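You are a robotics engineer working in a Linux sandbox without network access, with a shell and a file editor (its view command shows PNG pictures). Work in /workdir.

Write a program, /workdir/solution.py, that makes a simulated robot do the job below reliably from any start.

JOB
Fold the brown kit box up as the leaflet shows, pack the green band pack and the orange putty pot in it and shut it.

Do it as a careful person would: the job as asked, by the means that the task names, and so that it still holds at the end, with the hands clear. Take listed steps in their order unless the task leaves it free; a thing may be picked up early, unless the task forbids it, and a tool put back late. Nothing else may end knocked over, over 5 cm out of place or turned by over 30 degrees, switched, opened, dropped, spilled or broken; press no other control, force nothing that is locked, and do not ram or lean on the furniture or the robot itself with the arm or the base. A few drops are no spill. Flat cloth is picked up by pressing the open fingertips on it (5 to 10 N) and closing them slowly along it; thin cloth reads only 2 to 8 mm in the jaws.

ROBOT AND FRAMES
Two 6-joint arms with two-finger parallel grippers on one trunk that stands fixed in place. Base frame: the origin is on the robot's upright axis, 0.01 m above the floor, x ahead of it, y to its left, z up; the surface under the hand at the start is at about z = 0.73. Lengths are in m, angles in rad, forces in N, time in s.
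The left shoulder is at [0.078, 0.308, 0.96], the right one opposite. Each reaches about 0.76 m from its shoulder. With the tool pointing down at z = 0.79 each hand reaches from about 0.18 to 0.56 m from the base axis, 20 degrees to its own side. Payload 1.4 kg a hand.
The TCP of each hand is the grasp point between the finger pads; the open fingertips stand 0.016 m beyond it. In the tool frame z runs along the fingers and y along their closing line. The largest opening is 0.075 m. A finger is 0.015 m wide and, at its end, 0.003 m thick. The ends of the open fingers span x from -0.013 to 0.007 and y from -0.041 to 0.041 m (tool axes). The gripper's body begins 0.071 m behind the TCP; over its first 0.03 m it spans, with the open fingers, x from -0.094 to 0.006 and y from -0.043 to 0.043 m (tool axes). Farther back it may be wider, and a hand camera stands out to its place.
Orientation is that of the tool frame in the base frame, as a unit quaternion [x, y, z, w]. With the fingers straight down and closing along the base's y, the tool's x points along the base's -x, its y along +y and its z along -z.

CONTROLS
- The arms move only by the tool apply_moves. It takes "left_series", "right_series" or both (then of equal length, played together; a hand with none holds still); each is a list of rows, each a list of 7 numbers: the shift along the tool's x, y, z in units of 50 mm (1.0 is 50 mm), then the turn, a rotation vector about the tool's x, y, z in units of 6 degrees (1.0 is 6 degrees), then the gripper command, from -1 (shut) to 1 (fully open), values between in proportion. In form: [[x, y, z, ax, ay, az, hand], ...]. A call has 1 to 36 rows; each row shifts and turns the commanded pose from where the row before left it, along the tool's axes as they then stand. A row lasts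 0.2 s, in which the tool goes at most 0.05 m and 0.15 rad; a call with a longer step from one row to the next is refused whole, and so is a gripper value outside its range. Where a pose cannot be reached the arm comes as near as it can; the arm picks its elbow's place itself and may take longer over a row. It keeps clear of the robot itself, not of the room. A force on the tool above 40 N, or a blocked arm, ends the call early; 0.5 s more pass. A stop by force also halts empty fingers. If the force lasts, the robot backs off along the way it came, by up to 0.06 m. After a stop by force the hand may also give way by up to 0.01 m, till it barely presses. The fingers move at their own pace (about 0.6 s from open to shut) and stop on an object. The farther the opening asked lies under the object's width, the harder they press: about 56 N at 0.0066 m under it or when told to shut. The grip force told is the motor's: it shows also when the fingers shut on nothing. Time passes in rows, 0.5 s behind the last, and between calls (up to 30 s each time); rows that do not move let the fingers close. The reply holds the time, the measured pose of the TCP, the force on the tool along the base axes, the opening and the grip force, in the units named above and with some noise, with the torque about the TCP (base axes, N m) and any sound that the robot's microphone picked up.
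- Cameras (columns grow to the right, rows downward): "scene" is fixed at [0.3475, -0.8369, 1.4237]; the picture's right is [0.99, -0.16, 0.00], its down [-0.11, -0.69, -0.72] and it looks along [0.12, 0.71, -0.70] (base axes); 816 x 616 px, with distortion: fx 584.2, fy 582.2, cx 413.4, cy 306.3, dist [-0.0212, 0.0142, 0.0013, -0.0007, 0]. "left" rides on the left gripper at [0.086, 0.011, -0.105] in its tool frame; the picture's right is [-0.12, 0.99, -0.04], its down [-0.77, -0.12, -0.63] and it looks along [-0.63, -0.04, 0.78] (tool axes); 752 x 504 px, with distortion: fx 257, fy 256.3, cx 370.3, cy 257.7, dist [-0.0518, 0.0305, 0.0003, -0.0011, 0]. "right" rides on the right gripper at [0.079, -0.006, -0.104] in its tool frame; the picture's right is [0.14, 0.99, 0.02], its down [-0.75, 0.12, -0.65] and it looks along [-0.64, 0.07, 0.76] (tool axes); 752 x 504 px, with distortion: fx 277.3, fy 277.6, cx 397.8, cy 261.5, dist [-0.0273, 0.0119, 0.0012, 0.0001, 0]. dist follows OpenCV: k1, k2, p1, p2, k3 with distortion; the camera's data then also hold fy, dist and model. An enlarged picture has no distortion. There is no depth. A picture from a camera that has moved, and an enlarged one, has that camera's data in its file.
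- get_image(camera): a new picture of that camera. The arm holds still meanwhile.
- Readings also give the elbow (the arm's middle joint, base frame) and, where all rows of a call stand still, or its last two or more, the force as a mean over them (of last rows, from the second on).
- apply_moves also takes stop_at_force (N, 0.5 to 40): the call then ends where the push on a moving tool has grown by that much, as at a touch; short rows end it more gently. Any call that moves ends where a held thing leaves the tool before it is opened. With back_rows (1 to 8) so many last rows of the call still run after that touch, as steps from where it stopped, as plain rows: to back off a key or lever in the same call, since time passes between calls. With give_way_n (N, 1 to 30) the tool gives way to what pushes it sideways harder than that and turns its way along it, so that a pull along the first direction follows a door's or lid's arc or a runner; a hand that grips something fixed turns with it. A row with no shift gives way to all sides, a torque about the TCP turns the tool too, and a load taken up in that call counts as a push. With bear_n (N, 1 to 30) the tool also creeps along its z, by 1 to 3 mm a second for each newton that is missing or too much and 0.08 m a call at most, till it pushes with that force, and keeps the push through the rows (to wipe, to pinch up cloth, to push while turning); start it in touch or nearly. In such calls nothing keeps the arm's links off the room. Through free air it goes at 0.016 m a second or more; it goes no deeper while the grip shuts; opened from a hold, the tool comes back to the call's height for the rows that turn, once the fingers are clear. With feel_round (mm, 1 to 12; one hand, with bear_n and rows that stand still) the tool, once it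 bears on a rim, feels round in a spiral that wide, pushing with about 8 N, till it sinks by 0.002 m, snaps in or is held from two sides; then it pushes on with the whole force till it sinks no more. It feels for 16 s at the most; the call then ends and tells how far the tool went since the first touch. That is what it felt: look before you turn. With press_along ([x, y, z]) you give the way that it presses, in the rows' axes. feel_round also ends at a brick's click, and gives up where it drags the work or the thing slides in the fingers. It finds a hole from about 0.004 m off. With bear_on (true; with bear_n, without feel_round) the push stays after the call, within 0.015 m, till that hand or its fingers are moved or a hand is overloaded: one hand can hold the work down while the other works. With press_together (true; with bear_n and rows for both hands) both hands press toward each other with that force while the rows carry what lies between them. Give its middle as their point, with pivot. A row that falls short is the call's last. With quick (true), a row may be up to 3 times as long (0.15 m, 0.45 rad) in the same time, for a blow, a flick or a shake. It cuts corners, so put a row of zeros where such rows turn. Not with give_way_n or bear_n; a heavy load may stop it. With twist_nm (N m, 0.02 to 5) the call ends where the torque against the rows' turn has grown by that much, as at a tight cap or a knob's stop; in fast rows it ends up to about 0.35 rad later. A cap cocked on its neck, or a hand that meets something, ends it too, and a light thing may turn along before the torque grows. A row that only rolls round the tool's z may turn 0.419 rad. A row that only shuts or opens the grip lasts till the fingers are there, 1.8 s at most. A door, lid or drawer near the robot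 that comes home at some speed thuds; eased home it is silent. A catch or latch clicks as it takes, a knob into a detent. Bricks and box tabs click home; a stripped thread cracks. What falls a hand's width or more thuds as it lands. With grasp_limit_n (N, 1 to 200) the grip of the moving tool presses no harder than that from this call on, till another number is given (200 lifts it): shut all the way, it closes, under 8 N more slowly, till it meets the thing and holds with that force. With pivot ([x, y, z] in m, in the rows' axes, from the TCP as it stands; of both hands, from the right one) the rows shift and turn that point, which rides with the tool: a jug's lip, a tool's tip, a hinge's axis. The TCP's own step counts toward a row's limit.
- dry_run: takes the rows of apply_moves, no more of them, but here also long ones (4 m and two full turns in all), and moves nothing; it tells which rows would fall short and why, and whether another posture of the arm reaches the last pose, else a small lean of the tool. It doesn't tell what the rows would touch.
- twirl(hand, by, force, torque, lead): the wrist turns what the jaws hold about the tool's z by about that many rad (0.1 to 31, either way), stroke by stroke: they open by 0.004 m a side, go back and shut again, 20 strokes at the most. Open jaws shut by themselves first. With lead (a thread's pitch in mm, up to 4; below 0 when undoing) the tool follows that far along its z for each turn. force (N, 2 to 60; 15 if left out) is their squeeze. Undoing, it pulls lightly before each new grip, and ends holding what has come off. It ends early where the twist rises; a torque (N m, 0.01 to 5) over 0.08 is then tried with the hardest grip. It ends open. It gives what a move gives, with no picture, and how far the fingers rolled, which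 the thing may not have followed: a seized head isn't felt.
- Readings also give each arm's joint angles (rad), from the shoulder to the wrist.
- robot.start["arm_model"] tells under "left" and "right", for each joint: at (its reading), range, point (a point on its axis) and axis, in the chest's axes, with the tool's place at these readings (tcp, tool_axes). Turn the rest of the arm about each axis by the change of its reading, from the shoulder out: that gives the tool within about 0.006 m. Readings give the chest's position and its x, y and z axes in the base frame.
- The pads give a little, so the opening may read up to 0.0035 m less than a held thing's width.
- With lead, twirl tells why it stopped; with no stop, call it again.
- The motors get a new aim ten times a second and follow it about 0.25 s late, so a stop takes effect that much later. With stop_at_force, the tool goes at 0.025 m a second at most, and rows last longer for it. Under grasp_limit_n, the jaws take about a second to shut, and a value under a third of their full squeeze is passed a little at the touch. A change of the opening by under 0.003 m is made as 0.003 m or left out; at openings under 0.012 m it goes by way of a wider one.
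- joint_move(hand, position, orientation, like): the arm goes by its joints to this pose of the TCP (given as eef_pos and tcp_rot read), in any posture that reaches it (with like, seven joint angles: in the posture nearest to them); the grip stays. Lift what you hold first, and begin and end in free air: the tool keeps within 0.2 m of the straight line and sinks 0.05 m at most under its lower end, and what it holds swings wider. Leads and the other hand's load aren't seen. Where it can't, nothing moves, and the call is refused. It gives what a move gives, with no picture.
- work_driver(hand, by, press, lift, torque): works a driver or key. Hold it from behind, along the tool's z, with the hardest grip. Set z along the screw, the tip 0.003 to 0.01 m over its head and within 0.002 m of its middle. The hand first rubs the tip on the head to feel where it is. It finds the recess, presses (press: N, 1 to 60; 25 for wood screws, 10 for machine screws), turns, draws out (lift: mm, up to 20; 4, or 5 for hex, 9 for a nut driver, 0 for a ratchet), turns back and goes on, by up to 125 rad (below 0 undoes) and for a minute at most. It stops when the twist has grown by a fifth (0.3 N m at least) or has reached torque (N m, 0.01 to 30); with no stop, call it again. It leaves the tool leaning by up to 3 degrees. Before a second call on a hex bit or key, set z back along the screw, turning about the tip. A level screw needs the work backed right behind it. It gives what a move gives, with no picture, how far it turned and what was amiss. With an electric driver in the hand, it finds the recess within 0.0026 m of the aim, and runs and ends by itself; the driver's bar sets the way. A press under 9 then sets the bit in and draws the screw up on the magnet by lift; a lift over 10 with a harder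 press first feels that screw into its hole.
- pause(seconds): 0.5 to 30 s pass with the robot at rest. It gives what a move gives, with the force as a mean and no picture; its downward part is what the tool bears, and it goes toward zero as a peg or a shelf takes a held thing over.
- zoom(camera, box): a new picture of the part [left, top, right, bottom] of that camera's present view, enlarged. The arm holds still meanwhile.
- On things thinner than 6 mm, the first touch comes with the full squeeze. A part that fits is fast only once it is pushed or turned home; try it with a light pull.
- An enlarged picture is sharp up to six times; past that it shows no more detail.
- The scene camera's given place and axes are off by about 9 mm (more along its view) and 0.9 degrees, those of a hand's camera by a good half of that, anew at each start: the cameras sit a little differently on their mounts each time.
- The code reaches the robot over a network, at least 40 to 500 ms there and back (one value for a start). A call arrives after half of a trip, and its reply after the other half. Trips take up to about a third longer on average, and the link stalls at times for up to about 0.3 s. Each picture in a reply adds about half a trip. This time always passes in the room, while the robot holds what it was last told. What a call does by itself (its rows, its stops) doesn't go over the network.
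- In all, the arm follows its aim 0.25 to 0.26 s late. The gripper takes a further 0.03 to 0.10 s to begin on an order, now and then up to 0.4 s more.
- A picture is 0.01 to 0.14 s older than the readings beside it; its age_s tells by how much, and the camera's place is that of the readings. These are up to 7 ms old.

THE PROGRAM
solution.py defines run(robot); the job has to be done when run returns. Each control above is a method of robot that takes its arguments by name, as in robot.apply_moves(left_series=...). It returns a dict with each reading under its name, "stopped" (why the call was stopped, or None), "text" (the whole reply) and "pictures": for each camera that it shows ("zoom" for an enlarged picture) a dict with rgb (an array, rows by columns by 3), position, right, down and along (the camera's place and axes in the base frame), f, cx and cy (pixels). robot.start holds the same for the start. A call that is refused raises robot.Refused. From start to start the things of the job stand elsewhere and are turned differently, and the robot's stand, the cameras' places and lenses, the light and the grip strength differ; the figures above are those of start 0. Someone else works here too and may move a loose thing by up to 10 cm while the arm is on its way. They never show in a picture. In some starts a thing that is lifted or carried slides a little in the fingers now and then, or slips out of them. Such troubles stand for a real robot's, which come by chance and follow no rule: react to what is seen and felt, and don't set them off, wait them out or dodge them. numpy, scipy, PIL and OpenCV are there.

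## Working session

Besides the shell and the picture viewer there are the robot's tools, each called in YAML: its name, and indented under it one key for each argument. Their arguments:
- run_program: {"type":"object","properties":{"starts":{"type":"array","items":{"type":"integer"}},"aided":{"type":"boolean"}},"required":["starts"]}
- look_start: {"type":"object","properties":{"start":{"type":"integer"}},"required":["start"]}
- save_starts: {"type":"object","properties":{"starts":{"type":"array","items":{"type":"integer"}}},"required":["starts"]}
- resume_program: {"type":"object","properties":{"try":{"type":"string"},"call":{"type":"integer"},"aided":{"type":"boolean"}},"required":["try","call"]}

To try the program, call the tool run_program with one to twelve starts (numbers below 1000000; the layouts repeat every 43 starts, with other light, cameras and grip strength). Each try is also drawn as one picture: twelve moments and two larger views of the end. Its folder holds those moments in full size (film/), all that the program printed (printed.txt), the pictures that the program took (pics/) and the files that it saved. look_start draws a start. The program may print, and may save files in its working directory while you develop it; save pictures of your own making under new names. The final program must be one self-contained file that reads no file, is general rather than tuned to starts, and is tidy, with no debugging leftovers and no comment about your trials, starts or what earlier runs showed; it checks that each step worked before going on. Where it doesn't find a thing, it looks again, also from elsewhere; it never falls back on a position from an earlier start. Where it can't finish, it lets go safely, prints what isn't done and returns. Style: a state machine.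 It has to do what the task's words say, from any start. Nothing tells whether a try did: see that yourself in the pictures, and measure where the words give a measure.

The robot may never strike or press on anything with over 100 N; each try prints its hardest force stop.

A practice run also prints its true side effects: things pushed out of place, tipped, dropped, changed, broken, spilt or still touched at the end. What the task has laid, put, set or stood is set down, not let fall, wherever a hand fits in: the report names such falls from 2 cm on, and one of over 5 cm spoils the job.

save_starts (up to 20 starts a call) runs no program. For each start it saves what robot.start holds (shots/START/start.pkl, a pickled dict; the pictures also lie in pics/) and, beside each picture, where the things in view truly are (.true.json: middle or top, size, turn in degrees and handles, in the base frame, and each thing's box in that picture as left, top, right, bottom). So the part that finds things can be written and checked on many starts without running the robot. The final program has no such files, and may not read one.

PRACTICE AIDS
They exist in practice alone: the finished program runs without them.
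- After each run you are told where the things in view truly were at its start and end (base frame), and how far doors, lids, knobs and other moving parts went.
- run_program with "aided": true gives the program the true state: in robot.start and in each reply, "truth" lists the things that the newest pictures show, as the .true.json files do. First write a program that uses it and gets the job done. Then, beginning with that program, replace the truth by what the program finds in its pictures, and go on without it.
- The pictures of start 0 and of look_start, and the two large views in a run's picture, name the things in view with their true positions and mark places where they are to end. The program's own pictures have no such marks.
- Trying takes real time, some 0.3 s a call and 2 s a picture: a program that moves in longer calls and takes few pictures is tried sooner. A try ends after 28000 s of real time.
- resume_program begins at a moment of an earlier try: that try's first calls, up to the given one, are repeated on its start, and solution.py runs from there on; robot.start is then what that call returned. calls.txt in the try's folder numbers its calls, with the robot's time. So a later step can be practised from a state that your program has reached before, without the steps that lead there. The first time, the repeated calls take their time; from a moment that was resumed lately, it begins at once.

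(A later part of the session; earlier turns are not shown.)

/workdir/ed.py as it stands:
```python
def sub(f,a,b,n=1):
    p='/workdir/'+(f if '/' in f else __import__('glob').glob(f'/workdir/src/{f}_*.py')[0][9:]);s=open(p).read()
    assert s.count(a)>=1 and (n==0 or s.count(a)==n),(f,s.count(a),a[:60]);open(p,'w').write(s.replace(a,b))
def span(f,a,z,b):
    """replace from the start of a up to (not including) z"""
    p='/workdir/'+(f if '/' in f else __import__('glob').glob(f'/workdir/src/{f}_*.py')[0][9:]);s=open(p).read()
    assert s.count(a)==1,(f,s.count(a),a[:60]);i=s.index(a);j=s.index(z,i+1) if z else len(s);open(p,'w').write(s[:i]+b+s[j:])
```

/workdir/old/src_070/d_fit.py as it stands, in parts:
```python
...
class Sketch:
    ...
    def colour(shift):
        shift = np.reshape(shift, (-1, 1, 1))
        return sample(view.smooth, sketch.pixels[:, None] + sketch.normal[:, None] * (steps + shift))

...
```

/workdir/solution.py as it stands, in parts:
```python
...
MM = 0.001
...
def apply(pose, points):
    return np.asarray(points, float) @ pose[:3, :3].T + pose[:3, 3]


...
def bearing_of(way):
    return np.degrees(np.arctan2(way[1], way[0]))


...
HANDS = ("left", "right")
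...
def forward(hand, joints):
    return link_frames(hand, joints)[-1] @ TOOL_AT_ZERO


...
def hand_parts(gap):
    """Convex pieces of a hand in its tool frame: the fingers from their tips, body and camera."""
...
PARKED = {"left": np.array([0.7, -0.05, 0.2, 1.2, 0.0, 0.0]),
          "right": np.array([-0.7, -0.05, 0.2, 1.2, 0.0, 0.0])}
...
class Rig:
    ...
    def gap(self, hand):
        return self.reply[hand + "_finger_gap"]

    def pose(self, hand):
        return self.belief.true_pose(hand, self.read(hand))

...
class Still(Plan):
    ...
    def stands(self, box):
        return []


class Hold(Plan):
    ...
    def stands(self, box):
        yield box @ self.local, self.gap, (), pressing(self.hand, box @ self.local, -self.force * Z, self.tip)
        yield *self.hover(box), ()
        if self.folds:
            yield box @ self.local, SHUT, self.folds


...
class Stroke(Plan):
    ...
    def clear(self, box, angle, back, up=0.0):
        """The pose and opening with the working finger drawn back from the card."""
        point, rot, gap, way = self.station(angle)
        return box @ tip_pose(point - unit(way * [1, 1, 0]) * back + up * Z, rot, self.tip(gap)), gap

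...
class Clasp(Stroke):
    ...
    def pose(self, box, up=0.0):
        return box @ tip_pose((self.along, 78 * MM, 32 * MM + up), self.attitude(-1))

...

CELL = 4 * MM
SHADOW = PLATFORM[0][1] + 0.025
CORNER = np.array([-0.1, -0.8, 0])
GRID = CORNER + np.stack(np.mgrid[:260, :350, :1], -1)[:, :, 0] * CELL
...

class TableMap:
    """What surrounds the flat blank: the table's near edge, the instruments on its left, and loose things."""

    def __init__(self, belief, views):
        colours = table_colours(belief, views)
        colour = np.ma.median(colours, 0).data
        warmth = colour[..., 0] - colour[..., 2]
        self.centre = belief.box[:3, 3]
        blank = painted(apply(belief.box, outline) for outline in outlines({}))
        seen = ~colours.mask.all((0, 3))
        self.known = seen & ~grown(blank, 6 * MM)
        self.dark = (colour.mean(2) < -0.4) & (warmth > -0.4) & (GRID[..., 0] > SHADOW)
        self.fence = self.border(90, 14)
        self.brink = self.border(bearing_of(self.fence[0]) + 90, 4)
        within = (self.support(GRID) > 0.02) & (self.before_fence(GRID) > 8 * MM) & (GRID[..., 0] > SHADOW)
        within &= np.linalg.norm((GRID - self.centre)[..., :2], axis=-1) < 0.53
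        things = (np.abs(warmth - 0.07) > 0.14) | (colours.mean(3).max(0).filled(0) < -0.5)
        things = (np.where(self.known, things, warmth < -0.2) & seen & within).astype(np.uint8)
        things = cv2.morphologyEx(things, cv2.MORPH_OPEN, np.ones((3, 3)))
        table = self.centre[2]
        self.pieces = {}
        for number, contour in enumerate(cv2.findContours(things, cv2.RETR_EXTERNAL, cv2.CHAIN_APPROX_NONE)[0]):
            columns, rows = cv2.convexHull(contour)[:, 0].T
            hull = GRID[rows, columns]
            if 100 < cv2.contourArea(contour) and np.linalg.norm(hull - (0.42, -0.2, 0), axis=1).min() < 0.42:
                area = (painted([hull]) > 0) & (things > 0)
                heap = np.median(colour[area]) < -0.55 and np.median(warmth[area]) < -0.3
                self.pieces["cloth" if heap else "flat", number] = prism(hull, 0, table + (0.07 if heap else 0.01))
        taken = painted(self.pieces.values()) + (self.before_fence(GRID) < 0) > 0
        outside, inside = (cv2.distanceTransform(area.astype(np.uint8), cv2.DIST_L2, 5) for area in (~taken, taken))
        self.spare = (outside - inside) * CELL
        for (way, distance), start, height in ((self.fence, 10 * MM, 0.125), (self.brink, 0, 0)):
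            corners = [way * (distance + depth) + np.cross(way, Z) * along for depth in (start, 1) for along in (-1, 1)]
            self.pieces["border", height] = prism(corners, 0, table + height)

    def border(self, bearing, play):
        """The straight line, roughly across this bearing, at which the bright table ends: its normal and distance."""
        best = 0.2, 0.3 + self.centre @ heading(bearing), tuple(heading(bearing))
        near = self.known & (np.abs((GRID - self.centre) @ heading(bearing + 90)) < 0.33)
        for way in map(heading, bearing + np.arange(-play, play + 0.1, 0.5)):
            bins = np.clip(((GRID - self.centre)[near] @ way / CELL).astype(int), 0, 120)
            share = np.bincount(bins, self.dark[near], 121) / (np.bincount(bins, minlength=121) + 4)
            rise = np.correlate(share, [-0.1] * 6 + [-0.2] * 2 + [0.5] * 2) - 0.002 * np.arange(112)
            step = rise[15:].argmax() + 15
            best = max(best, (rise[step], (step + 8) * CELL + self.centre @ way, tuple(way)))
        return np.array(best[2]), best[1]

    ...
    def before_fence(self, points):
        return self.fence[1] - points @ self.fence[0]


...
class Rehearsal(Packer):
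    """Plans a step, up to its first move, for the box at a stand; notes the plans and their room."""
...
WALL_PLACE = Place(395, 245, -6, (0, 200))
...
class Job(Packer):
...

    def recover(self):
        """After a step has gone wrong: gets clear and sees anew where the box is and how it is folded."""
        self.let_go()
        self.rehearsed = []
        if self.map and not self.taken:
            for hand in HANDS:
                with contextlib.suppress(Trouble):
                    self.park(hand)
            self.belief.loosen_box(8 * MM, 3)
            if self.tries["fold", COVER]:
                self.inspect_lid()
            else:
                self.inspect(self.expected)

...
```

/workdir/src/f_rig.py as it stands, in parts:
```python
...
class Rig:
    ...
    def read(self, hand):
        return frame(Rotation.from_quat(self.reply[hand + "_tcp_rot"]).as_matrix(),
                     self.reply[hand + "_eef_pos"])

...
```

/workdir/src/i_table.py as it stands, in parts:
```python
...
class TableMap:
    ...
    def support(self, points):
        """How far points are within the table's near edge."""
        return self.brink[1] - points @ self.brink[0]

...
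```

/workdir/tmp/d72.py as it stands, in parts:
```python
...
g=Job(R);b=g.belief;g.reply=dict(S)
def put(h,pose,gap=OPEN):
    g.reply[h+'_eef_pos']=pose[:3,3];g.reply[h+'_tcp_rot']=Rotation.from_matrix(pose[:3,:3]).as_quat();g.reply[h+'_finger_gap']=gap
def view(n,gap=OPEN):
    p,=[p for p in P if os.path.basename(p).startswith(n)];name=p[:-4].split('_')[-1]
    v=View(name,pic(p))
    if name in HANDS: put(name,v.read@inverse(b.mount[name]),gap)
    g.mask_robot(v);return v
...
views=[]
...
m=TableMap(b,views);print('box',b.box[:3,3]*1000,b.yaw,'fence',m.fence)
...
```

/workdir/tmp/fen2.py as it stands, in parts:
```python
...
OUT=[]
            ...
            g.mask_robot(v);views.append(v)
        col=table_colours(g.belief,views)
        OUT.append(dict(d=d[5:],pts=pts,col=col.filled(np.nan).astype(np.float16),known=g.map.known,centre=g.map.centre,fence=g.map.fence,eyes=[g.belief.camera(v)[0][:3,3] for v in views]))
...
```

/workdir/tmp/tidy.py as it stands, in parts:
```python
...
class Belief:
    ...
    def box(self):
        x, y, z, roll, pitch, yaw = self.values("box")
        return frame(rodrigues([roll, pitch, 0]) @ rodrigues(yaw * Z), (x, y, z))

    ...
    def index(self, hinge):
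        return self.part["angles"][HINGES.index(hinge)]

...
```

```bash
cd /workdir && grep -n "\.dark\|\"border\"" src/*.py fake.py exp/harness.py; cp -r src old/src105 && cat > tmp/f35.py <<'E'
from ed import *
sub('i','''        self.dark = (colour.mean(2) < -0.4) & (warmth > -0.4) & (GRID[..., 0] > SHADOW)
        self.fence = self.border(90, 14)
        self.brink = self.border(bearing_of(self.fence[0]) + 90, 4)
''','''        # The instruments hide the dark edge of their board from some of the views.
        self.fence = self.border(dark(colours).mean(0).filled(0) > 0.3, 90, 14)
        self.brink = self.border(dark(colour), bearing_of(self.fence[0]) + 90, 4)
''')
sub('i','''    def border(self, bearing, play):''','''    def border(self, beyond, bearing, play):''')
sub('i','''np.bincount(bins, self.dark[near], 121)''','''np.bincount(bins, beyond[near], 121)''')
sub('i','''class TableMap:''','''def dark(colour):
    return (colour.mean(-1) < -0.4) & (colour[..., 0] - colour[..., 2] > -0.4) & (GRID[..., 0] > SHADOW)


class TableMap:''')
sub('i','''((self.fence, 10 * MM, 0.125), (self.brink, 0, 0))''','''((self.fence, 10 * MM, FENCE_HEIGHT), (self.brink, 0, 0))''')
sub('i','''CELL = 4 * MM
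''','''CELL = 4 * MM
FENCE_HEIGHT = 0.125
''')
sub('k','''    def recover(self):
        """After a step has gone wrong: gets clear and sees anew where the box is and how it is folded."""
''','''    def keep_off(self):
        """Where a hand was stopped beside the instruments, takes them to stand nearer than they looked."""
        piece = self.obstacles["border", FENCE_HEIGHT]
        points = np.vstack([apply(self.pose(hand), part) for hand in HANDS for part in hand_parts(self.gap(hand))])
        low = points[points[:, 2] < self.table + FENCE_HEIGHT + 0.01]
        if (self.map.before_fence(low) < self.map.before_fence(piece).max() + 0.015).any() and self.tries["bump"] < 2:
            self.tries["bump"] += 1
            self.obstacles["border", FENCE_HEIGHT] = piece - 0.01 * self.map.fence[0]

    def recover(self):
        """After a step has gone wrong: gets clear and sees anew where the box is and how it is folded."""
        if self.map and self.reply["stopped"]:
            self.keep_off()
''')
E
PYTHONPATH=. python3 tmp/f35.py && grep -n "def prism" -A4 src/*.py && python3 strip.py solution.py && cat >> tmp/d72.py <<'E'
view('563',0.05);g.reply['left_eef_pos']=g.reply['left_eef_pos']-0.04*Z
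k=('border',FENCE_HEIGHT)
for _ in range(3): g.keep_off();print('bump',g.tries['bump'],m.before_fence(g.obstacles[k]).max())
put('left',forward('left',PARKED['left']))
for n,st in enumerate(g.stands(WALL_PLACE)):
    print(st*[1000,1000,1],Rehearsal(g,st,step).room*1000)
    if n>1: break
g.tries.clear();g.keep_off();print('parked',g.tries['bump'],'stopped' in S)
E
python3 tmp/d72.py | tail -17
```

```text
src/i_table.py:106:        self.dark = (colour.mean(2) < -0.4) & (warmth > -0.4) & (GRID[..., 0] > SHADOW)
src/i_table.py:128:            self.pieces["border", height] = prism(corners, 0, table + height)
src/i_table.py:136:            share = np.bincount(bins, self.dark[near], 121) / (np.bincount(bins, minlength=121) + 4)
src/i_table.py:92:def prism(points, low, high):
src/i_table.py-93-    return np.vstack([np.asarray(points) * [1, 1, 0] + level * Z for level in (low, high)])
src/i_table.py-94-
src/i_table.py-95-
src/i_table.py-96-def dark(colour):
unused local stands {'box'}
unused local stands {'box'}
unused local stands {'box'}
unused local stands {'box'}
3248 lines; 0 long
 [   0.     0.     0.  1000. ]]
('502',) [ 369.7 -106.8  755.3] -2.2491500995741585 -36.06426007698463 [101.5 128.5  76.8]
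('533',) [ 373.3 -106.   755.8] -1.4801227921569475 -40.30831329853252 [101.3 134.8  76.4]
('563',) [ 372.3 -106.6  753.6] -1.522161104073307 -39.571890245133275 [100.3 129.7  75.3]
[ 383.5 -137.9   -3. ] 244.99999771374533 -1.4384686946868896 left 3.9983917628060444 [ 93.4 117.4  22.3] [0.5 0.  0.  0.  0. ]
[ 370.  -138.2   -9.7] 244.99138278024256 -8.434772491455078 left 15.635152575045607 [ 90.1 113.2  22.8] [1.4 0.  0.  0.  0. ]
[ 395.  -137.7    4. ] 245.0 4.2177364230155945 left -4.157055984374061 [ 94.4 125.1  21.6] [0. 0. 0. 0. 0.]
[ 392.5 -137.8    0.5] 245.0391002277177 4.489615559577942 left -0.37477443002435773 [ 79.2 131.5  21.9] [1.2 0.  0.  0.  0. ]
[ 370.  -138.2   -6. ] 244.99999999999997 0.6535649299621582 left 8.848200579746834 [ 92.5 116.3  22.6] [0. 0. 0. 0. 0.]
[-17.5 999.8   0. ]
bump 1 0.0
bump 2 0.010000000000000009
bump 2 0.010000000000000009
[ 383.5 -137.9   -3. ] -0.9353235363960266
[ 370.  -138.2   -9.7] -8.33180546760559
[ 395.  -137.7    4. ] -7.1891844272613525
parked 0 True
```

```bash
cd /workdir && python3 - <<'E'
s=open('tmp/fen2.py').read()
a=s.index("        col=table_colours")
s=s[:a]+"""        m=TableMap(g.belief,views);c=g.belief.box[:3,3]
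        OUT.append([*m.before_fence(pts)*1000,(m.support(c)-g.map.support(c))*1000,len(m.pieces)-len(g.map.pieces),bearing_of(m.fence[0])-bearing_of(nrm),bearing_of(g.map.fence[0])-bearing_of(nrm)])
print(np.percentile(OUT,[0,3,10,50,90,97,100],axis=0).T)
"""
open('tmp/fen4.py','w').write(s)
E
python3 tmp/fen4.py
```

```text
[[-29.3 -26.6 -23.3 -16.2 -12.4 -11.6 -11.3]
 [-26.5 -23.1 -22.7 -15.4 -11.5  -9.9  -6.2]
 [  0.    0.    0.    0.    0.    0.8  92. ]
 [ -1.   -1.   -1.    0.    0.    1.    2. ]
 [ -1.5  -1.5  -1.    0.5   1.5   2.6   4. ]
 [ -2.5  -1.5  -0.5   0.    1.5   1.6   4. ]]
```

```bash
cd /workdir && sed -i 's|^print(np.percentile|        if abs(OUT[-1][2])>5 or OUT[-1][3]>0: print(d,g.map.brink,m.brink,c*1000,[(k[0],(p.min(0)[:2]*1000).round(),(p.max(0)[:2]*1000).round()) for k,p in m.pieces.items() if k[0]!="border"],len(g.map.pieces)-2)\nprint(np.percentile|' tmp/fen4.py && python3 tmp/fen4.py | cut -c1-700 | sed 's/array//g'
```

```text
runs/094_start67 (([-1.,  0.,  0.]), np.float64(-0.042455675260759274)) (([-1.,  0.,  0.]), np.float64(-0.03821633143353459)) [ 338.2 -166.4  748.6] [('flat', ([ 812., -248.]), ([ 864., -180.])), ('flat', ([ 800., -380.]), ([ 836., -324.])), ('flat', ([ 524., -176.]), ([680.,  60.])), ('cloth', ([ 264., -696.]), ([ 508., -536.]))] 3
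runs/095_start91 (([-1., -0.,  0.]), np.float64(-0.21144496754401304)) (([-1. , -0.1,  0. ]), np.float64(-0.11534001468835842)) [422.  -49.1 738.1] [('flat', ([ 784., -180.]), ([932., -96.])), ('flat', ([528.,  32.]), ([676., 272.])), ('cloth', ([ 320., -576.]), ([ 564., -348.])), ('flat', ([ 212., -440.]), ([ 236., -284.]))] 3
runs/096_start111 (([-1. ,  0.1,  0. ]), np.float64(0.02778325113420932)) (([-1. ,  0.1,  0. ]), np.float64(0.03068305006182276)) [ 256.9 -186.9  742.4] [('flat', ([ 696., -172.]), ([784., -48.])), ('flat', ([ 696., -344.]), ([ 780., -204.])), ('flat', ([ 640., -488.]), ([ 728., -380.])), ('flat', ([ 488., -184.]), ([ 548., -124.])), ('flat', ([ 480., -120.]), ([612.,  44.])), ('cloth', ([ 212., -716.]), ([ 368., -528.]))] 4
runs/097_start147 (([-1.,  0.,  0.]), np.float64(-0.05168726199067636)) (([-1.,  0.,  0.]), np.float64(-0.05168726199067636)) [350.4 -76.7 741.2] [('flat', ([ 752., -156.]), ([880., -20.])), ('flat', ([ 712., -276.]), ([ 856., -180.])), ('flat', ([524., -72.]), ([580.,   0.])), ('flat', ([508.,   0.]), ([632., 140.])), ('cloth', ([ 228., -604.]), ([ 464., -440.]))] 4
runs/098_start149 (([-1. ,  0.1,  0. ]), np.float64(-0.2885711288041142)) (([-1. ,  0.1,  0. ]), np.float64(-0.2885711288041142)) [457.2 -55.7 753.3] [('flat', ([ 816., -348.]), ([ 932., -252.])), ('flat', ([636., -44.]), ([784., 140.])), ('flat', ([ 616., -104.]), ([728., -12.])), ('cloth', ([ 316., -584.]), ([ 552., -400.]))] 3
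[[-29.3 -26.6 -23.3 -16.2 -12.4 -11.6 -11.3]
 [-26.5 -23.1 -22.7 -15.4 -11.5  -9.9  -6.2]
 [  0.    0.    0.    0.    0.    0.8  92. ]
 [ -1.   -1.   -1.    0.    0.    1.    2. ]
 [ -1.5  -1.5  -1.    0.5   1.5   2.6   4. ]
 [ -2.5  -1.5  -0.5   0.    1.5   1.6   4. ]]
```

```bash
cd /workdir && python3 strip.py solution.py | tail -1 && python3 -m py_compile solution.py && diff old/tidy105.py solution.py; cp solution.py old/tidy106.py
```

```text
3248 lines; 0 long
2251a2252
> FENCE_HEIGHT = 0.125
2338a2340,2343
> def dark(colour):
>     return (colour.mean(-1) < -0.4) & (colour[..., 0] - colour[..., 2] > -0.4) & (GRID[..., 0] > SHADOW)
> 
> 
2350,2352c2355,2357
<         self.dark = (colour.mean(2) < -0.4) & (warmth > -0.4) & (GRID[..., 0] > SHADOW)
<         self.fence = self.border(90, 14)
<         self.brink = self.border(bearing_of(self.fence[0]) + 90, 4)
---
>         # The instruments hide the dark edge of their board from some of the views.
>         self.fence = self.border(dark(colours).mean(0).filled(0) > 0.3, 90, 14)
>         self.brink = self.border(dark(colour), bearing_of(self.fence[0]) + 90, 4)
2370c2375
<         for (way, distance), start, height in ((self.fence, 10 * MM, 0.125), (self.brink, 0, 0)):
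---
>         for (way, distance), start, height in ((self.fence, 10 * MM, FENCE_HEIGHT), (self.brink, 0, 0)):
2374c2379
<     def border(self, bearing, play):
---
>     def border(self, beyond, bearing, play):
2380c2385
<             share = np.bincount(bins, self.dark[near], 121) / (np.bincount(bins, minlength=121) + 4)
---
>             share = np.bincount(bins, beyond[near], 121) / (np.bincount(bins, minlength=121) + 4)
2922a2928,2936
>     def keep_off(self):
>         """Where a hand was stopped beside the instruments, takes them to stand nearer than they looked."""
>         piece = self.obstacles["border", FENCE_HEIGHT]
>         points = np.vstack([apply(self.pose(hand), part) for hand in HANDS for part in hand_parts(self.gap(hand))])
>         low = points[points[:, 2] < self.table + FENCE_HEIGHT + 0.01]
>         if (self.map.before_fence(low) < self.map.before_fence(piece).max() + 0.015).any() and self.tries["bump"] < 2:
>             self.tries["bump"] += 1
>             self.obstacles["border", FENCE_HEIGHT] = piece - 0.01 * self.map.fence[0]
> 
2924a2939,2940
>         if self.map and self.reply["stopped"]:
>             self.keep_off()
```

run_program:
  starts: [72,71,73,77,80,105,112,129,130,158,174,177]

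```text
start 72: the program ran to its end; ended at 1614 s after 771 calls; force stops 0; side effects: none; picture: runs/107_start72/film.png
truly, at the start (base frame, m): brown kit box middle [0.336, -0.217, 0.751], turned 165.0 degrees; green band pack middle [0.573, 0.031, 0.769], turned 79.0 degrees; brown kit box inside top [0.336, -0.219, 0.753], turned 165.0 degrees; orange putty pot middle [0.536, -0.083, 0.772], turned -72.0 degrees; brown kit box back wall middle [0.308, -0.322, 0.751], turned to -0.0 degrees (shut 90.0, open 0.0); blue plug middle [0.194, 0.381, 0.767], turned 91.0 degrees; red plug middle [0.195, 0.35, 0.767], turned -87.0 degrees; brown kit box right back ear middle [0.194, -0.291, 0.751], turned to 0.0 degrees (shut 90.0, open 0.0); black plug middle [0.196, 0.319, 0.767], turned 91.0 degrees; blue lead middle [0.422, 0.387, 0.763]; red lead middle [0.424, 0.356, 0.763]; brown kit box right side middle [0.222, -0.187, 0.751], turned to 0.0 degrees (shut 90.0, open 0.0); yellow plug middle [0.197, 0.288, 0.767], turned 90.0 degrees; black lead middle [0.425, 0.324, 0.763]; brown kit box lid middle [0.281, -0.421, 0.751], turned to 0.0 degrees (shut 90.0, open 0.0); yellow lead middle [0.426, 0.294, 0.763]
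truly, at the end (base frame, m): brown kit box middle [0.38, -0.093, 0.751], turned -175.0 degrees; blue plug middle [0.194, 0.381, 0.767], turned 90.0 degrees; red plug middle [0.195, 0.35, 0.767], turned -87.0 degrees; black plug middle [0.196, 0.319, 0.767], turned 91.0 degrees; blue lead middle [0.422, 0.387, 0.763]; blue shorts middle [0.364, -0.632, 0.782], its own corners (two of the hem, then the upper outer ends) [[0.312, -0.625, 0.751], [0.322, -0.744, 0.751], [0.431, -0.754, 0.755], [0.452, -0.604, 0.753]], the middle of its top edge [0.384, -0.71, 0.751], 19% lying open; red lead middle [0.424, 0.356, 0.763]; black lead middle [0.425, 0.324, 0.763]; yellow lead middle [0.426, 0.294, 0.763]; green lead middle [0.426, 0.263, 0.763]; electrotherapy board middle [0.426, 0.265, 0.755], turned -179.0 degrees; suction unit middle [0.298, 0.171, 0.808], turned -179.0 degrees; brown kit box right back ear middle [0.325, -0.176, 0.777], turned to 91.1 degrees (shut 90.0, open 0.0); brown kit box back wall middle [0.388, -0.176, 0.778], turned to 87.9 degrees (shut 90.0, open 0.0); brown kit box right lid wing middle [0.296, -0.105, 0.78], turned to 96.1 degrees (shut 90.0, open 0.0); brown kit box right side middle [0.29, -0.101, 0.778], turned to 90.4 degrees (shut 90.0, open 0.0)
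truly, parts that move: brown kit box back wall turns from 90 (shut) to 0 (open) degrees: -0 at the start, -1.4 to 90.8 on the way, 87.9 at the end; brown kit box right back ear turns from 90 (shut) to 0 (open) degrees: 0 at the start, -18.4 to 168.7 on the way, 91.1 at the end; brown kit box right side turns from 90 (shut) to 0 (open) degrees: 0 at the start, 0 to 142.8 on the way, 90.4 at the end; brown kit box lid turns from 90 (shut) to 0 (open) degrees: 0 at the start, 0 to 94.6 on the way, 94.6 at the end; brown kit box right lid wing turns from 90 (shut) to 0 (open) degrees: 0 at the start, 0 to 165.1 on the way, 96.1 at the end; brown kit box left back ear turns from 90 (shut) to 0 (open) degrees: 0 at the start, -23.6 to 160.4 on the way, 93.2 at the end; brown kit box left side turns from 90 (shut) to 0 (open) degrees: 0 at the start, 0 to 144.8 on the way, 89.7 at the end; brown kit box front wall turns from 90 (shut) to 0 (open) degrees: -0 at the start, -0 to 92.8 on the way, 89.5 at the end

start 71: the program ran to its end; ended at 1820 s after 872 calls; force stops 0; side effects: none; picture: runs/107_start71/film.png
truly, at the start (base frame, m): brown kit box middle [0.424, -0.189, 0.749], turned -158.0 degrees; green band pack middle [0.622, 0.021, 0.766], turned -71.0 degrees; brown kit box inside top [0.425, -0.191, 0.75], turned -158.0 degrees; orange putty pot middle [0.665, -0.077, 0.769], turned 67.0 degrees; blue plug middle [0.264, 0.346, 0.764], turned 92.0 degrees; brown kit box right side middle [0.314, -0.234, 0.749], turned to 0.0 degrees (shut 90.0, open 0.0); red plug middle [0.266, 0.315, 0.764], turned -86.0 degrees; brown kit box right front ear middle [0.274, -0.134, 0.749], turned to -0.0 degrees (shut 90.0, open 0.0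); black plug middle [0.268, 0.284, 0.764], turned 92.0 degrees; brown kit box right back ear middle [0.355, -0.333, 0.749], turned to 0.0 degrees (shut 90.0, open 0.0); brown kit box front wall middle [0.384, -0.089, 0.749], turned to -0.0 degrees (shut 90.0, open 0.0); yellow plug middle [0.269, 0.253, 0.764], turned 92.0 degrees; brown kit box back wall middle [0.465, -0.29, 0.749], turned to -0.0 degrees (shut 90.0, open 0.0); brown kit box wall top middle [0.372, -0.061, 0.749], turned to -0.0 degrees (shut 90.0, open 0.0); green plug middle [0.271, 0.223, 0.764], turned 93.0 degrees; brown kit box inner wall middle [0.361, -0.034, 0.749], turned to -0.0 degrees (shut 90.0, open 0.0)
truly, at the end (base frame, m): brown kit box middle [0.364, -0.128, 0.749], turned 170.0 degrees; blue plug middle [0.264, 0.346, 0.764], turned 92.0 degrees; red plug middle [0.266, 0.315, 0.764], turned -86.0 degrees; black plug middle [0.268, 0.284, 0.764], turned 92.0 degrees; yellow plug middle [0.269, 0.253, 0.764], turned 92.0 degrees; green plug middle [0.271, 0.223, 0.764], turned 93.0 degrees; brown kit box back wall middle [0.35, -0.209, 0.776], turned to 88.0 degrees (shut 90.0, open 0.0); blue shorts middle [0.462, -0.661, 0.78], its own corners (two of the hem, then the upper outer ends) [[0.411, -0.655, 0.749], [0.424, -0.774, 0.749], [0.532, -0.781, 0.752], [0.55, -0.631, 0.751]], the middle of its top edge [0.485, -0.739, 0.749], 19% lying open; suction unit middle [0.374, 0.14, 0.806], turned -177.0 degrees; brown kit box lid middle [0.363, -0.135, 0.799], turned to 94.5 degrees (shut 90.0, open 0.0); electrotherapy board middle [0.499, 0.237, 0.752], turned -177.0 degrees; brown kit box right lid wing middle [0.279, -0.118, 0.778], turned to 95.7 degrees (shut 90.0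, open 0.0); brown kit box right side middle [0.274, -0.112, 0.776], turned to 90.1 degrees (shut 90.0, open 0.0)
truly, parts that move: brown kit box right side turns from 90 (shut) to 0 (open) degrees: 0 at the start, 0 to 145.6 on the way, 90.1 at the end; brown kit box right front ear turns from 90 (shut) to 0 (open) degrees: -0 at the start, -25.9 to 122.3 on the way, 89.6 at the end; brown kit box right back ear turns from 90 (shut) to 0 (open) degrees: 0 at the start, -25.9 to 161.9 on the way, 91.7 at the end; brown kit box front wall turns from 90 (shut) to 0 (open) degrees: -0 at the start, -0 to 93.8 on the way, 89.5 at the end; brown kit box back wall turns from 90 (shut) to 0 (open) degrees: -0 at the start, -1.3 to 90.6 on the way, 88 at the end; brown kit box wall top turns from 90 (shut) to 0 (open) degrees: -0 at the start, -0.2 to 84.6 on the way, 81.4 at the end; brown kit box inner wall turns from 90 (shut) to 0 (open) degrees: -0 at the start, -0 to 120.2 on the way, 97.7 at the end; brown kit box left side turns from 90 (shut) to 0 (open) degrees: 0 at the start, 0 to 141.2 on the way, 89.8 at the end

start 73: the program ran to its end; ended at 1660 s after 820 calls; force stops 1, the hardest at 40 N; side effects: none; picture: runs/107_start73/film.png
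truly, at the start (base frame, m): brown kit box middle [0.382, -0.2, 0.744], turned 172.0 degrees; green band pack middle [0.66, -0.11, 0.762], turned 57.0 degrees; brown kit box inside top [0.382, -0.202, 0.746], turned 172.0 degrees; orange putty pot middle [0.634, -0.21, 0.765], turned -162.0 degrees; blue plug middle [0.338, 0.304, 0.76], turned 82.0 degrees; red plug middle [0.335, 0.273, 0.76], turned -96.0 degrees; black plug middle [0.331, 0.243, 0.76], turned 82.0 degrees; yellow plug middle [0.327, 0.212, 0.76], turned 82.0 degrees; green plug middle [0.324, 0.181, 0.76], turned 83.0 degrees; brown kit box right back ear middle [0.251, -0.29, 0.744], turned to 0.0 degrees (shut 90.0, open 0.0); brown kit box back wall middle [0.367, -0.307, 0.744], turned to -0.0 degrees (shut 90.0, open 0.0); brown kit box right side middle [0.265, -0.184, 0.744], turned to 0.0 degrees (shut 90.0, open 0.0); brown kit box right lid wing middle [0.246, -0.398, 0.744], turned to 0.0 degrees (shut 90.0, open 0.0); brown kit box lid middle [0.353, -0.409, 0.744], turned to 0.0 degrees (shut 90.0, open 0.0); blue lead middle [0.565, 0.277, 0.755]; brown kit box right front ear middle [0.28, -0.077, 0.744], turned to -0.0 degrees (shut 90.0, open 0.0)
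truly, at the end (base frame, m): brown kit box middle [0.385, -0.196, 0.744], turned -166.0 degrees; blue plug middle [0.338, 0.304, 0.76], turned 82.0 degrees; brown kit box right back ear middle [0.343, -0.286, 0.77], turned to 91.6 degrees (shut 90.0, open 0.0); red plug middle [0.335, 0.273, 0.76], turned -96.0 degrees; brown kit box back wall middle [0.405, -0.276, 0.771], turned to 88.0 degrees (shut 90.0, open 0.0); brown kit box right lid wing middle [0.302, -0.221, 0.773], turned to 93.1 degrees (shut 90.0, open 0.0); brown kit box right side middle [0.296, -0.218, 0.771], turned to 90.3 degrees (shut 90.0, open 0.0); black plug middle [0.331, 0.243, 0.76], turned 82.0 degrees; blue shorts middle [0.358, -0.722, 0.775], its own corners (two of the hem, then the upper outer ends) [[0.308, -0.708, 0.744], [0.3, -0.827, 0.744], [0.406, -0.853, 0.748], [0.45, -0.708, 0.746]], the middle of its top edge [0.366, -0.803, 0.744], 19% lying open; brown kit box lid middle [0.386, -0.203, 0.794], turned to 94.4 degrees (shut 90.0, open 0.0); yellow plug middle [0.327, 0.212, 0.76], turned 82.0 degrees; green plug middle [0.324, 0.181, 0.76], turned 83.0 degrees; brown kit box wall top middle [0.366, -0.12, 0.798], turned to 76.9 degrees (shut 90.0, open 0.0); brown kit box left lid wing middle [0.468, -0.18, 0.773], turned to 95.6 degrees (shut 90.0, open 0.0); brown kit box lid flap middle [0.368, -0.128, 0.768], turned to 85.4 degrees (shut 90.0, open 0.0); brown kit box inner wall middle [0.367, -0.124, 0.773], turned to 102.1 degrees (shut 90.0, open 0.0)
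truly, parts that move: brown kit box right back ear turns from 90 (shut) to 0 (open) degrees: 0 at the start, -27.5 to 158.7 on the way, 91.6 at the end; brown kit box back wall turns from 90 (shut) to 0 (open) degrees: -0 at the start, -2 to 90.6 on the way, 88 at the end; brown kit box right side turns from 90 (shut) to 0 (open) degrees: 0 at the start, 0 to 146.1 on the way, 90.3 at the end; brown kit box right lid wing turns from 90 (shut) to 0 (open) degrees: 0 at the start, 0 to 160.7 on the way, 93.1 at the end; brown kit box lid turns from 90 (shut) to 0 (open) degrees: 0 at the start, -0.4 to 94.5 on the way, 94.4 at the end; brown kit box right front ear turns from 90 (shut) to 0 (open) degrees: -0 at the start, -27.5 to 125.3 on the way, 89.6 at the end; brown kit box left back ear turns from 90 (shut) to 0 (open) degrees: 0 at the start, -21.2 to 172 on the way, 92.4 at the end; brown kit box front wall turns from 90 (shut) to 0 (open) degrees: -0 at the start, -1.1 to 93 on the way, 89.6 at the end

start 77: the program ran to its end; ended at 3955 s after 1428 calls; force stops 1, the hardest at 40 N; side effects: none; picture: runs/107_start77/film.png
truly, at the start (base frame, m): brown kit box middle [0.351, -0.178, 0.747], turned 174.0 degrees; green band pack middle [0.596, -0.074, 0.765], turned 151.0 degrees; brown kit box inside top [0.35, -0.18, 0.749], turned 174.0 degrees; orange putty pot middle [0.593, -0.168, 0.768], turned -80.0 degrees; blue plug middle [0.246, 0.318, 0.763], turned 87.0 degrees; red plug middle [0.244, 0.287, 0.763], turned -91.0 degrees; black plug middle [0.243, 0.256, 0.763], turned 87.0 degrees; yellow plug middle [0.242, 0.225, 0.763], turned 87.0 degrees; blue lead middle [0.474, 0.31, 0.759]; brown kit box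 back wall middle [0.339, -0.286, 0.747], turned to -0.0 degrees (shut 90.0, open 0.0); brown kit box lid middle [0.328, -0.388, 0.747], turned to 0.0 degrees (shut 90.0, open 0.0); green plug middle [0.241, 0.195, 0.763], turned 88.0 degrees; red lead middle [0.473, 0.279, 0.759]; brown kit box right lid wing middle [0.221, -0.38, 0.747], turned to 0.0 degrees (shut 90.0, open 0.0); brown kit box right back ear middle [0.222, -0.273, 0.747], turned to 0.0 degrees (shut 90.0, open 0.0); black lead middle [0.472, 0.247, 0.759]
truly, at the end (base frame, m): brown kit box middle [0.398, -0.084, 0.747], turned -129.0 degrees; green band pack middle [0.6, -0.069, 0.765], turned 144.0 degrees; brown kit box inside top [0.399, -0.085, 0.749], turned -129.0 degrees; orange putty pot middle [0.593, -0.168, 0.768], turned -80.0 degrees; blue shorts middle [0.35, -0.703, 0.779], its own corners (two of the hem, then the upper outer ends) [[0.299, -0.693, 0.747], [0.301, -0.812, 0.747], [0.409, -0.829, 0.751], [0.44, -0.681, 0.749]], the middle of its top edge [0.365, -0.782, 0.747], 19% lying open; brown kit box right lid wing middle [0.48, -0.26, 0.839], turned to 92.6 degrees (shut 90.0, open 0.0); blue lead middle [0.474, 0.31, 0.759]; brown kit box right side middle [0.341, -0.155, 0.774], turned to 90.0 degrees (shut 90.0, open 0.0); brown kit box right back ear middle [0.419, -0.18, 0.774], turned to 93.3 degrees (shut 90.0, open 0.0); brown kit box lid flap middle [0.58, -0.23, 0.894], turned to 69.5 degrees (shut 90.0, open 0.0); brown kit box lid middle [0.543, -0.2, 0.822], turned to 17.1 degrees (shut 90.0, open 0.0); suction unit middle [0.336, 0.103, 0.804], turned 178.0 degrees; electrotherapy board middle [0.47, 0.188, 0.751], turned 178.0 degrees
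truly, parts that move: brown kit box back wall turns from 90 (shut) to 0 (open) degrees: -0 at the start, -1.6 to 71.2 on the way, 25.4 at the end; brown kit box lid turns from 90 (shut) to 0 (open) degrees: 0 at the start, -0.2 to 39 on the way, 17.1 at the end; brown kit box right lid wing turns from 90 (shut) to 0 (open) degrees: 0 at the start, 0 to 159.6 on the way, 92.6 at the end; brown kit box right back ear turns from 90 (shut) to 0 (open) degrees: 0 at the start, -27.9 to 161.3 on the way, 93.3 at the end; brown kit box left lid wing turns from 90 (shut) to 0 (open) degrees: 0 at the start, 0 to 154.8 on the way, 92 at the end; brown kit box left back ear turns from 90 (shut) to 0 (open) degrees: 0 at the start, -18.6 to 159.7 on the way, 91.8 at the end; brown kit box lid flap turns from 90 (shut) to 0 (open) degrees: 0 at the start, 0 to 120.1 on the way, 69.5 at the end; brown kit box right side turns from 90 (shut) to 0 (open) degrees: 0 at the start, 0 to 146.6 on the way, 90 at the end
Not done: packing the band pack and the putty pot clear of the lid's wings and flap, and all that follows it (the orange putty pot is not to be seen).

start 80: the program crashed; ended at 1243 s after 670 calls; force stops 0; side effects: kit band is still touched; picture: runs/107_start80/film.png
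truly, at the start (base frame, m): brown kit box middle [0.382, -0.027, 0.747], turned 173.0 degrees; green band pack middle [0.645, 0.065, 0.764], turned -68.0 degrees; brown kit box inside top [0.382, -0.029, 0.748], turned 173.0 degrees; orange putty pot middle [0.596, -0.013, 0.767], turned 153.0 degrees; suction unit middle [0.407, 0.286, 0.804], turned 177.0 degrees; brown kit box inner wall middle [0.404, 0.139, 0.747], turned to -0.0 degrees (shut 90.0, open 0.0); brown kit box wall top middle [0.4, 0.11, 0.747], turned to -0.0 degrees (shut 90.0, open 0.0); brown kit box front wall middle [0.396, 0.08, 0.747], turned to -0.0 degrees (shut 90.0, open 0.0); brown kit box right front ear middle [0.279, 0.094, 0.747], turned to -0.0 degrees (shut 90.0, open 0.0); brown kit box right back ear middle [0.251, -0.119, 0.747], turned to 0.0 degrees (shut 90.0, open 0.0); brown kit box back wall middle [0.368, -0.135, 0.747], turned to -0.0 degrees (shut 90.0, open 0.0); brown kit box right lid wing middle [0.248, -0.226, 0.747], turned to 0.0 degrees (shut 90.0, open 0.0); brown kit box lid middle [0.355, -0.237, 0.747], turned to 0.0 degrees (shut 90.0, open 0.0); brown kit box right side middle [0.265, -0.012, 0.747], turned to 0.0 degrees (shut 90.0, open 0.0); green plug middle [0.313, 0.38, 0.762], turned 86.0 degrees; brown kit box left front ear middle [0.513, 0.064, 0.747], turned to -0.0 degrees (shut 90.0, open 0.0)
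truly, at the end (base frame, m): brown kit box middle [0.393, 0.041, 0.747], turned -176.0 degrees; green band pack middle [0.422, 0.052, 0.757], turned -81.0 degrees; brown kit box inside top [0.393, 0.04, 0.748], turned -176.0 degrees; orange putty pot middle [0.353, 0.034, 0.76], turned 88.0 degrees; brown kit box inner wall middle [0.388, 0.116, 0.775], turned to 100.6 degrees (shut 90.0, open 0.0); brown kit box left front ear middle [0.45, 0.124, 0.774], turned to 89.6 degrees (shut 90.0, open 0.0); brown kit box front wall middle [0.387, 0.123, 0.773], turned to 89.6 degrees (shut 90.0, open 0.0); brown kit box wall top middle [0.388, 0.12, 0.801], turned to 78.5 degrees (shut 90.0, open 0.0); brown kit box left side middle [0.484, 0.047, 0.773], turned to 88.9 degrees (shut 90.0, open 0.0); brown kit box left back ear middle [0.46, -0.031, 0.774], turned to 93.3 degrees (shut 90.0, open 0.0); brown kit box right side middle [0.301, 0.036, 0.773], turned to 89.9 degrees (shut 90.0, open 0.0); brown kit box back wall middle [0.399, -0.06, 0.765], turned to 41.7 degrees (shut 90.0, open 0.0); brown kit box right back ear middle [0.335, -0.037, 0.773], turned to 97.6 degrees (shut 90.0, open 0.0); brown kit box left lid wing middle [0.488, -0.096, 0.862], turned to 90.8 degrees (shut 90.0, open 0.0); brown kit box lid middle [0.403, -0.118, 0.848], turned to 18.3 degrees (shut 90.0, open 0.0); suction unit middle [0.407, 0.286, 0.804], turned 177.0 degrees
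truly, parts that move: brown kit box inner wall turns from 90 (shut) to 0 (open) degrees: -0 at the start, -0 to 122.3 on the way, 100.6 at the end; brown kit box wall top turns from 90 (shut) to 0 (open) degrees: -0 at the start, -0 to 82.7 on the way, 78.5 at the end; brown kit box front wall turns from 90 (shut) to 0 (open) degrees: -0 at the start, -0.1 to 95.9 on the way, 89.6 at the end; brown kit box right front ear turns from 90 (shut) to 0 (open) degrees: -0 at the start, -3.1 to 137.9 on the way, 89.6 at the end; brown kit box right back ear turns from 90 (shut) to 0 (open) degrees: 0 at the start, -3.1 to 166.8 on the way, 97.6 at the end; brown kit box back wall turns from 90 (shut) to 0 (open) degrees: -0 at the start, -1.6 to 91 on the way, 41.7 at the end; brown kit box right lid wing turns from 90 (shut) to 0 (open) degrees: 0 at the start, 0 to 159.5 on the way, 93 at the end; brown kit box lid turns from 90 (shut) to 0 (open) degrees: 0 at the start, -0.2 to 39 on the way, 18.3 at the end
Traceback (most recent call last):
  File "solution.py", line 3247, in run
    Job(robot).run()
    ~~~~~~~~~~~~~~^^
  File "solution.py", line 2886, in run
    state = state()
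  File "solution.py", line 3222, in pack
    self.perform(PACK_PLACE, steps[0])
    ~~~~~~~~~~~~^^^^^^^^^^^^^^^^^^^^^^
  File "solution.py", line 3038, in perform
    return step(self)
  File "solution.py", line 2726, in fetch
    return self.nudge(plan, trim) if plan.aside.any() else self.take(plan, trim)
                                                           ~~~~~~~~~^^^^^^^^^^^^
  File "solution.py", line 2744, in take
    del self.obstacles[item.name]
        ~~~~~~~~~~~~~~^^^^^^^^^^^
KeyError: 'green band pack'

start 105: the program ran to its end; ended at 1443 s after 715 calls; force stops 0; side effects: none; picture: runs/107_start105/film.png
truly, at the start (base frame, m): brown kit box middle [0.326, -0.054, 0.736], turned -175.0 degrees; green band pack middle [0.555, 0.123, 0.753], turned -98.0 degrees; brown kit box inside top [0.326, -0.055, 0.737], turned -175.0 degrees; orange putty pot middle [0.537, 0.02, 0.756], turned 139.0 degrees; red plug middle [0.175, 0.447, 0.751], turned -84.0 degrees; black plug middle [0.177, 0.417, 0.751], turned 94.0 degrees; blue plug middle [0.172, 0.478, 0.751], turned 94.0 degrees; yellow plug middle [0.18, 0.386, 0.751], turned 94.0 degrees; brown kit box lid middle [0.343, -0.264, 0.736], turned to 0.0 degrees (shut 90.0, open 0.0); suction unit middle [0.289, 0.276, 0.793], turned -175.0 degrees; brown kit box lid flap middle [0.35, -0.362, 0.736], turned to 0.0 degrees (shut 90.0, open 0.0); brown kit box right lid wing middle [0.236, -0.276, 0.736], turned to 0.0 degrees (shut 90.0, open 0.0); green plug middle [0.183, 0.355, 0.751], turned 95.0 degrees; red lead middle [0.402, 0.467, 0.747]; black lead middle [0.406, 0.436, 0.747]; blue lead middle [0.399, 0.499, 0.747]
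truly, at the end (base frame, m): brown kit box middle [0.394, -0.006, 0.736], turned -176.0 degrees; red plug middle [0.175, 0.447, 0.751], turned -84.0 degrees; black plug middle [0.177, 0.417, 0.751], turned 94.0 degrees; blue lead middle [0.399, 0.499, 0.747]; yellow plug middle [0.18, 0.386, 0.751], turned 94.0 degrees; red lead middle [0.402, 0.467, 0.747]; blue shorts middle [0.403, -0.522, 0.767], its own corners (two of the hem, then the upper outer ends) [[0.351, -0.518, 0.736], [0.368, -0.636, 0.736], [0.477, -0.64, 0.739], [0.49, -0.489, 0.737]], the middle of its top edge [0.428, -0.599, 0.736], 19% lying open; black lead middle [0.406, 0.436, 0.747]; suction unit middle [0.289, 0.276, 0.793], turned -175.0 degrees; yellow lead middle [0.408, 0.406, 0.747]; green plug middle [0.183, 0.355, 0.751], turned 95.0 degrees; green lead middle [0.41, 0.375, 0.747]; electrotherapy board middle [0.41, 0.377, 0.739], turned -175.0 degrees; muscle stimulator middle [0.548, 0.298, 0.793], turned -175.0 degrees; red plug middle [0.63, 0.487, 0.751], turned -85.0 degrees; blue plug middle [0.628, 0.518, 0.751], turned -83.0 degrees
truly, parts that move: brown kit box lid turns from 90 (shut) to 0 (open) degrees: 0 at the start, 0 to 94.7 on the way, 94.7 at the end; brown kit box lid flap turns from 90 (shut) to 0 (open) degrees: 0 at the start, 0 to 120.7 on the way, 85.1 at the end; brown kit box right lid wing turns from 90 (shut) to 0 (open) degrees: 0 at the start, 0 to 160.6 on the way, 93.3 at the end; brown kit box front wall turns from 90 (shut) to 0 (open) degrees: -0 at the start, -0 to 93.8 on the way, 89.5 at the end; brown kit box right side turns from 90 (shut) to 0 (open) degrees: 0 at the start, 0 to 142.4 on the way, 89.9 at the end; brown kit box back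 wall turns from 90 (shut) to 0 (open) degrees: -0 at the start, -1.4 to 90.6 on the way, 87.8 at the end; brown kit box left side turns from 90 (shut) to 0 (open) degrees: 0 at the start, 0 to 142.9 on the way, 89.7 at the end; brown kit box wall top turns from 90 (shut) to 0 (open) degrees: -0 at the start, -0.2 to 86.1 on the way, 83.3 at the end

start 112: the program ran to its end; ended at 23 s after 46 calls; force stops 0; side effects: none; picture: runs/107_start112/film.png
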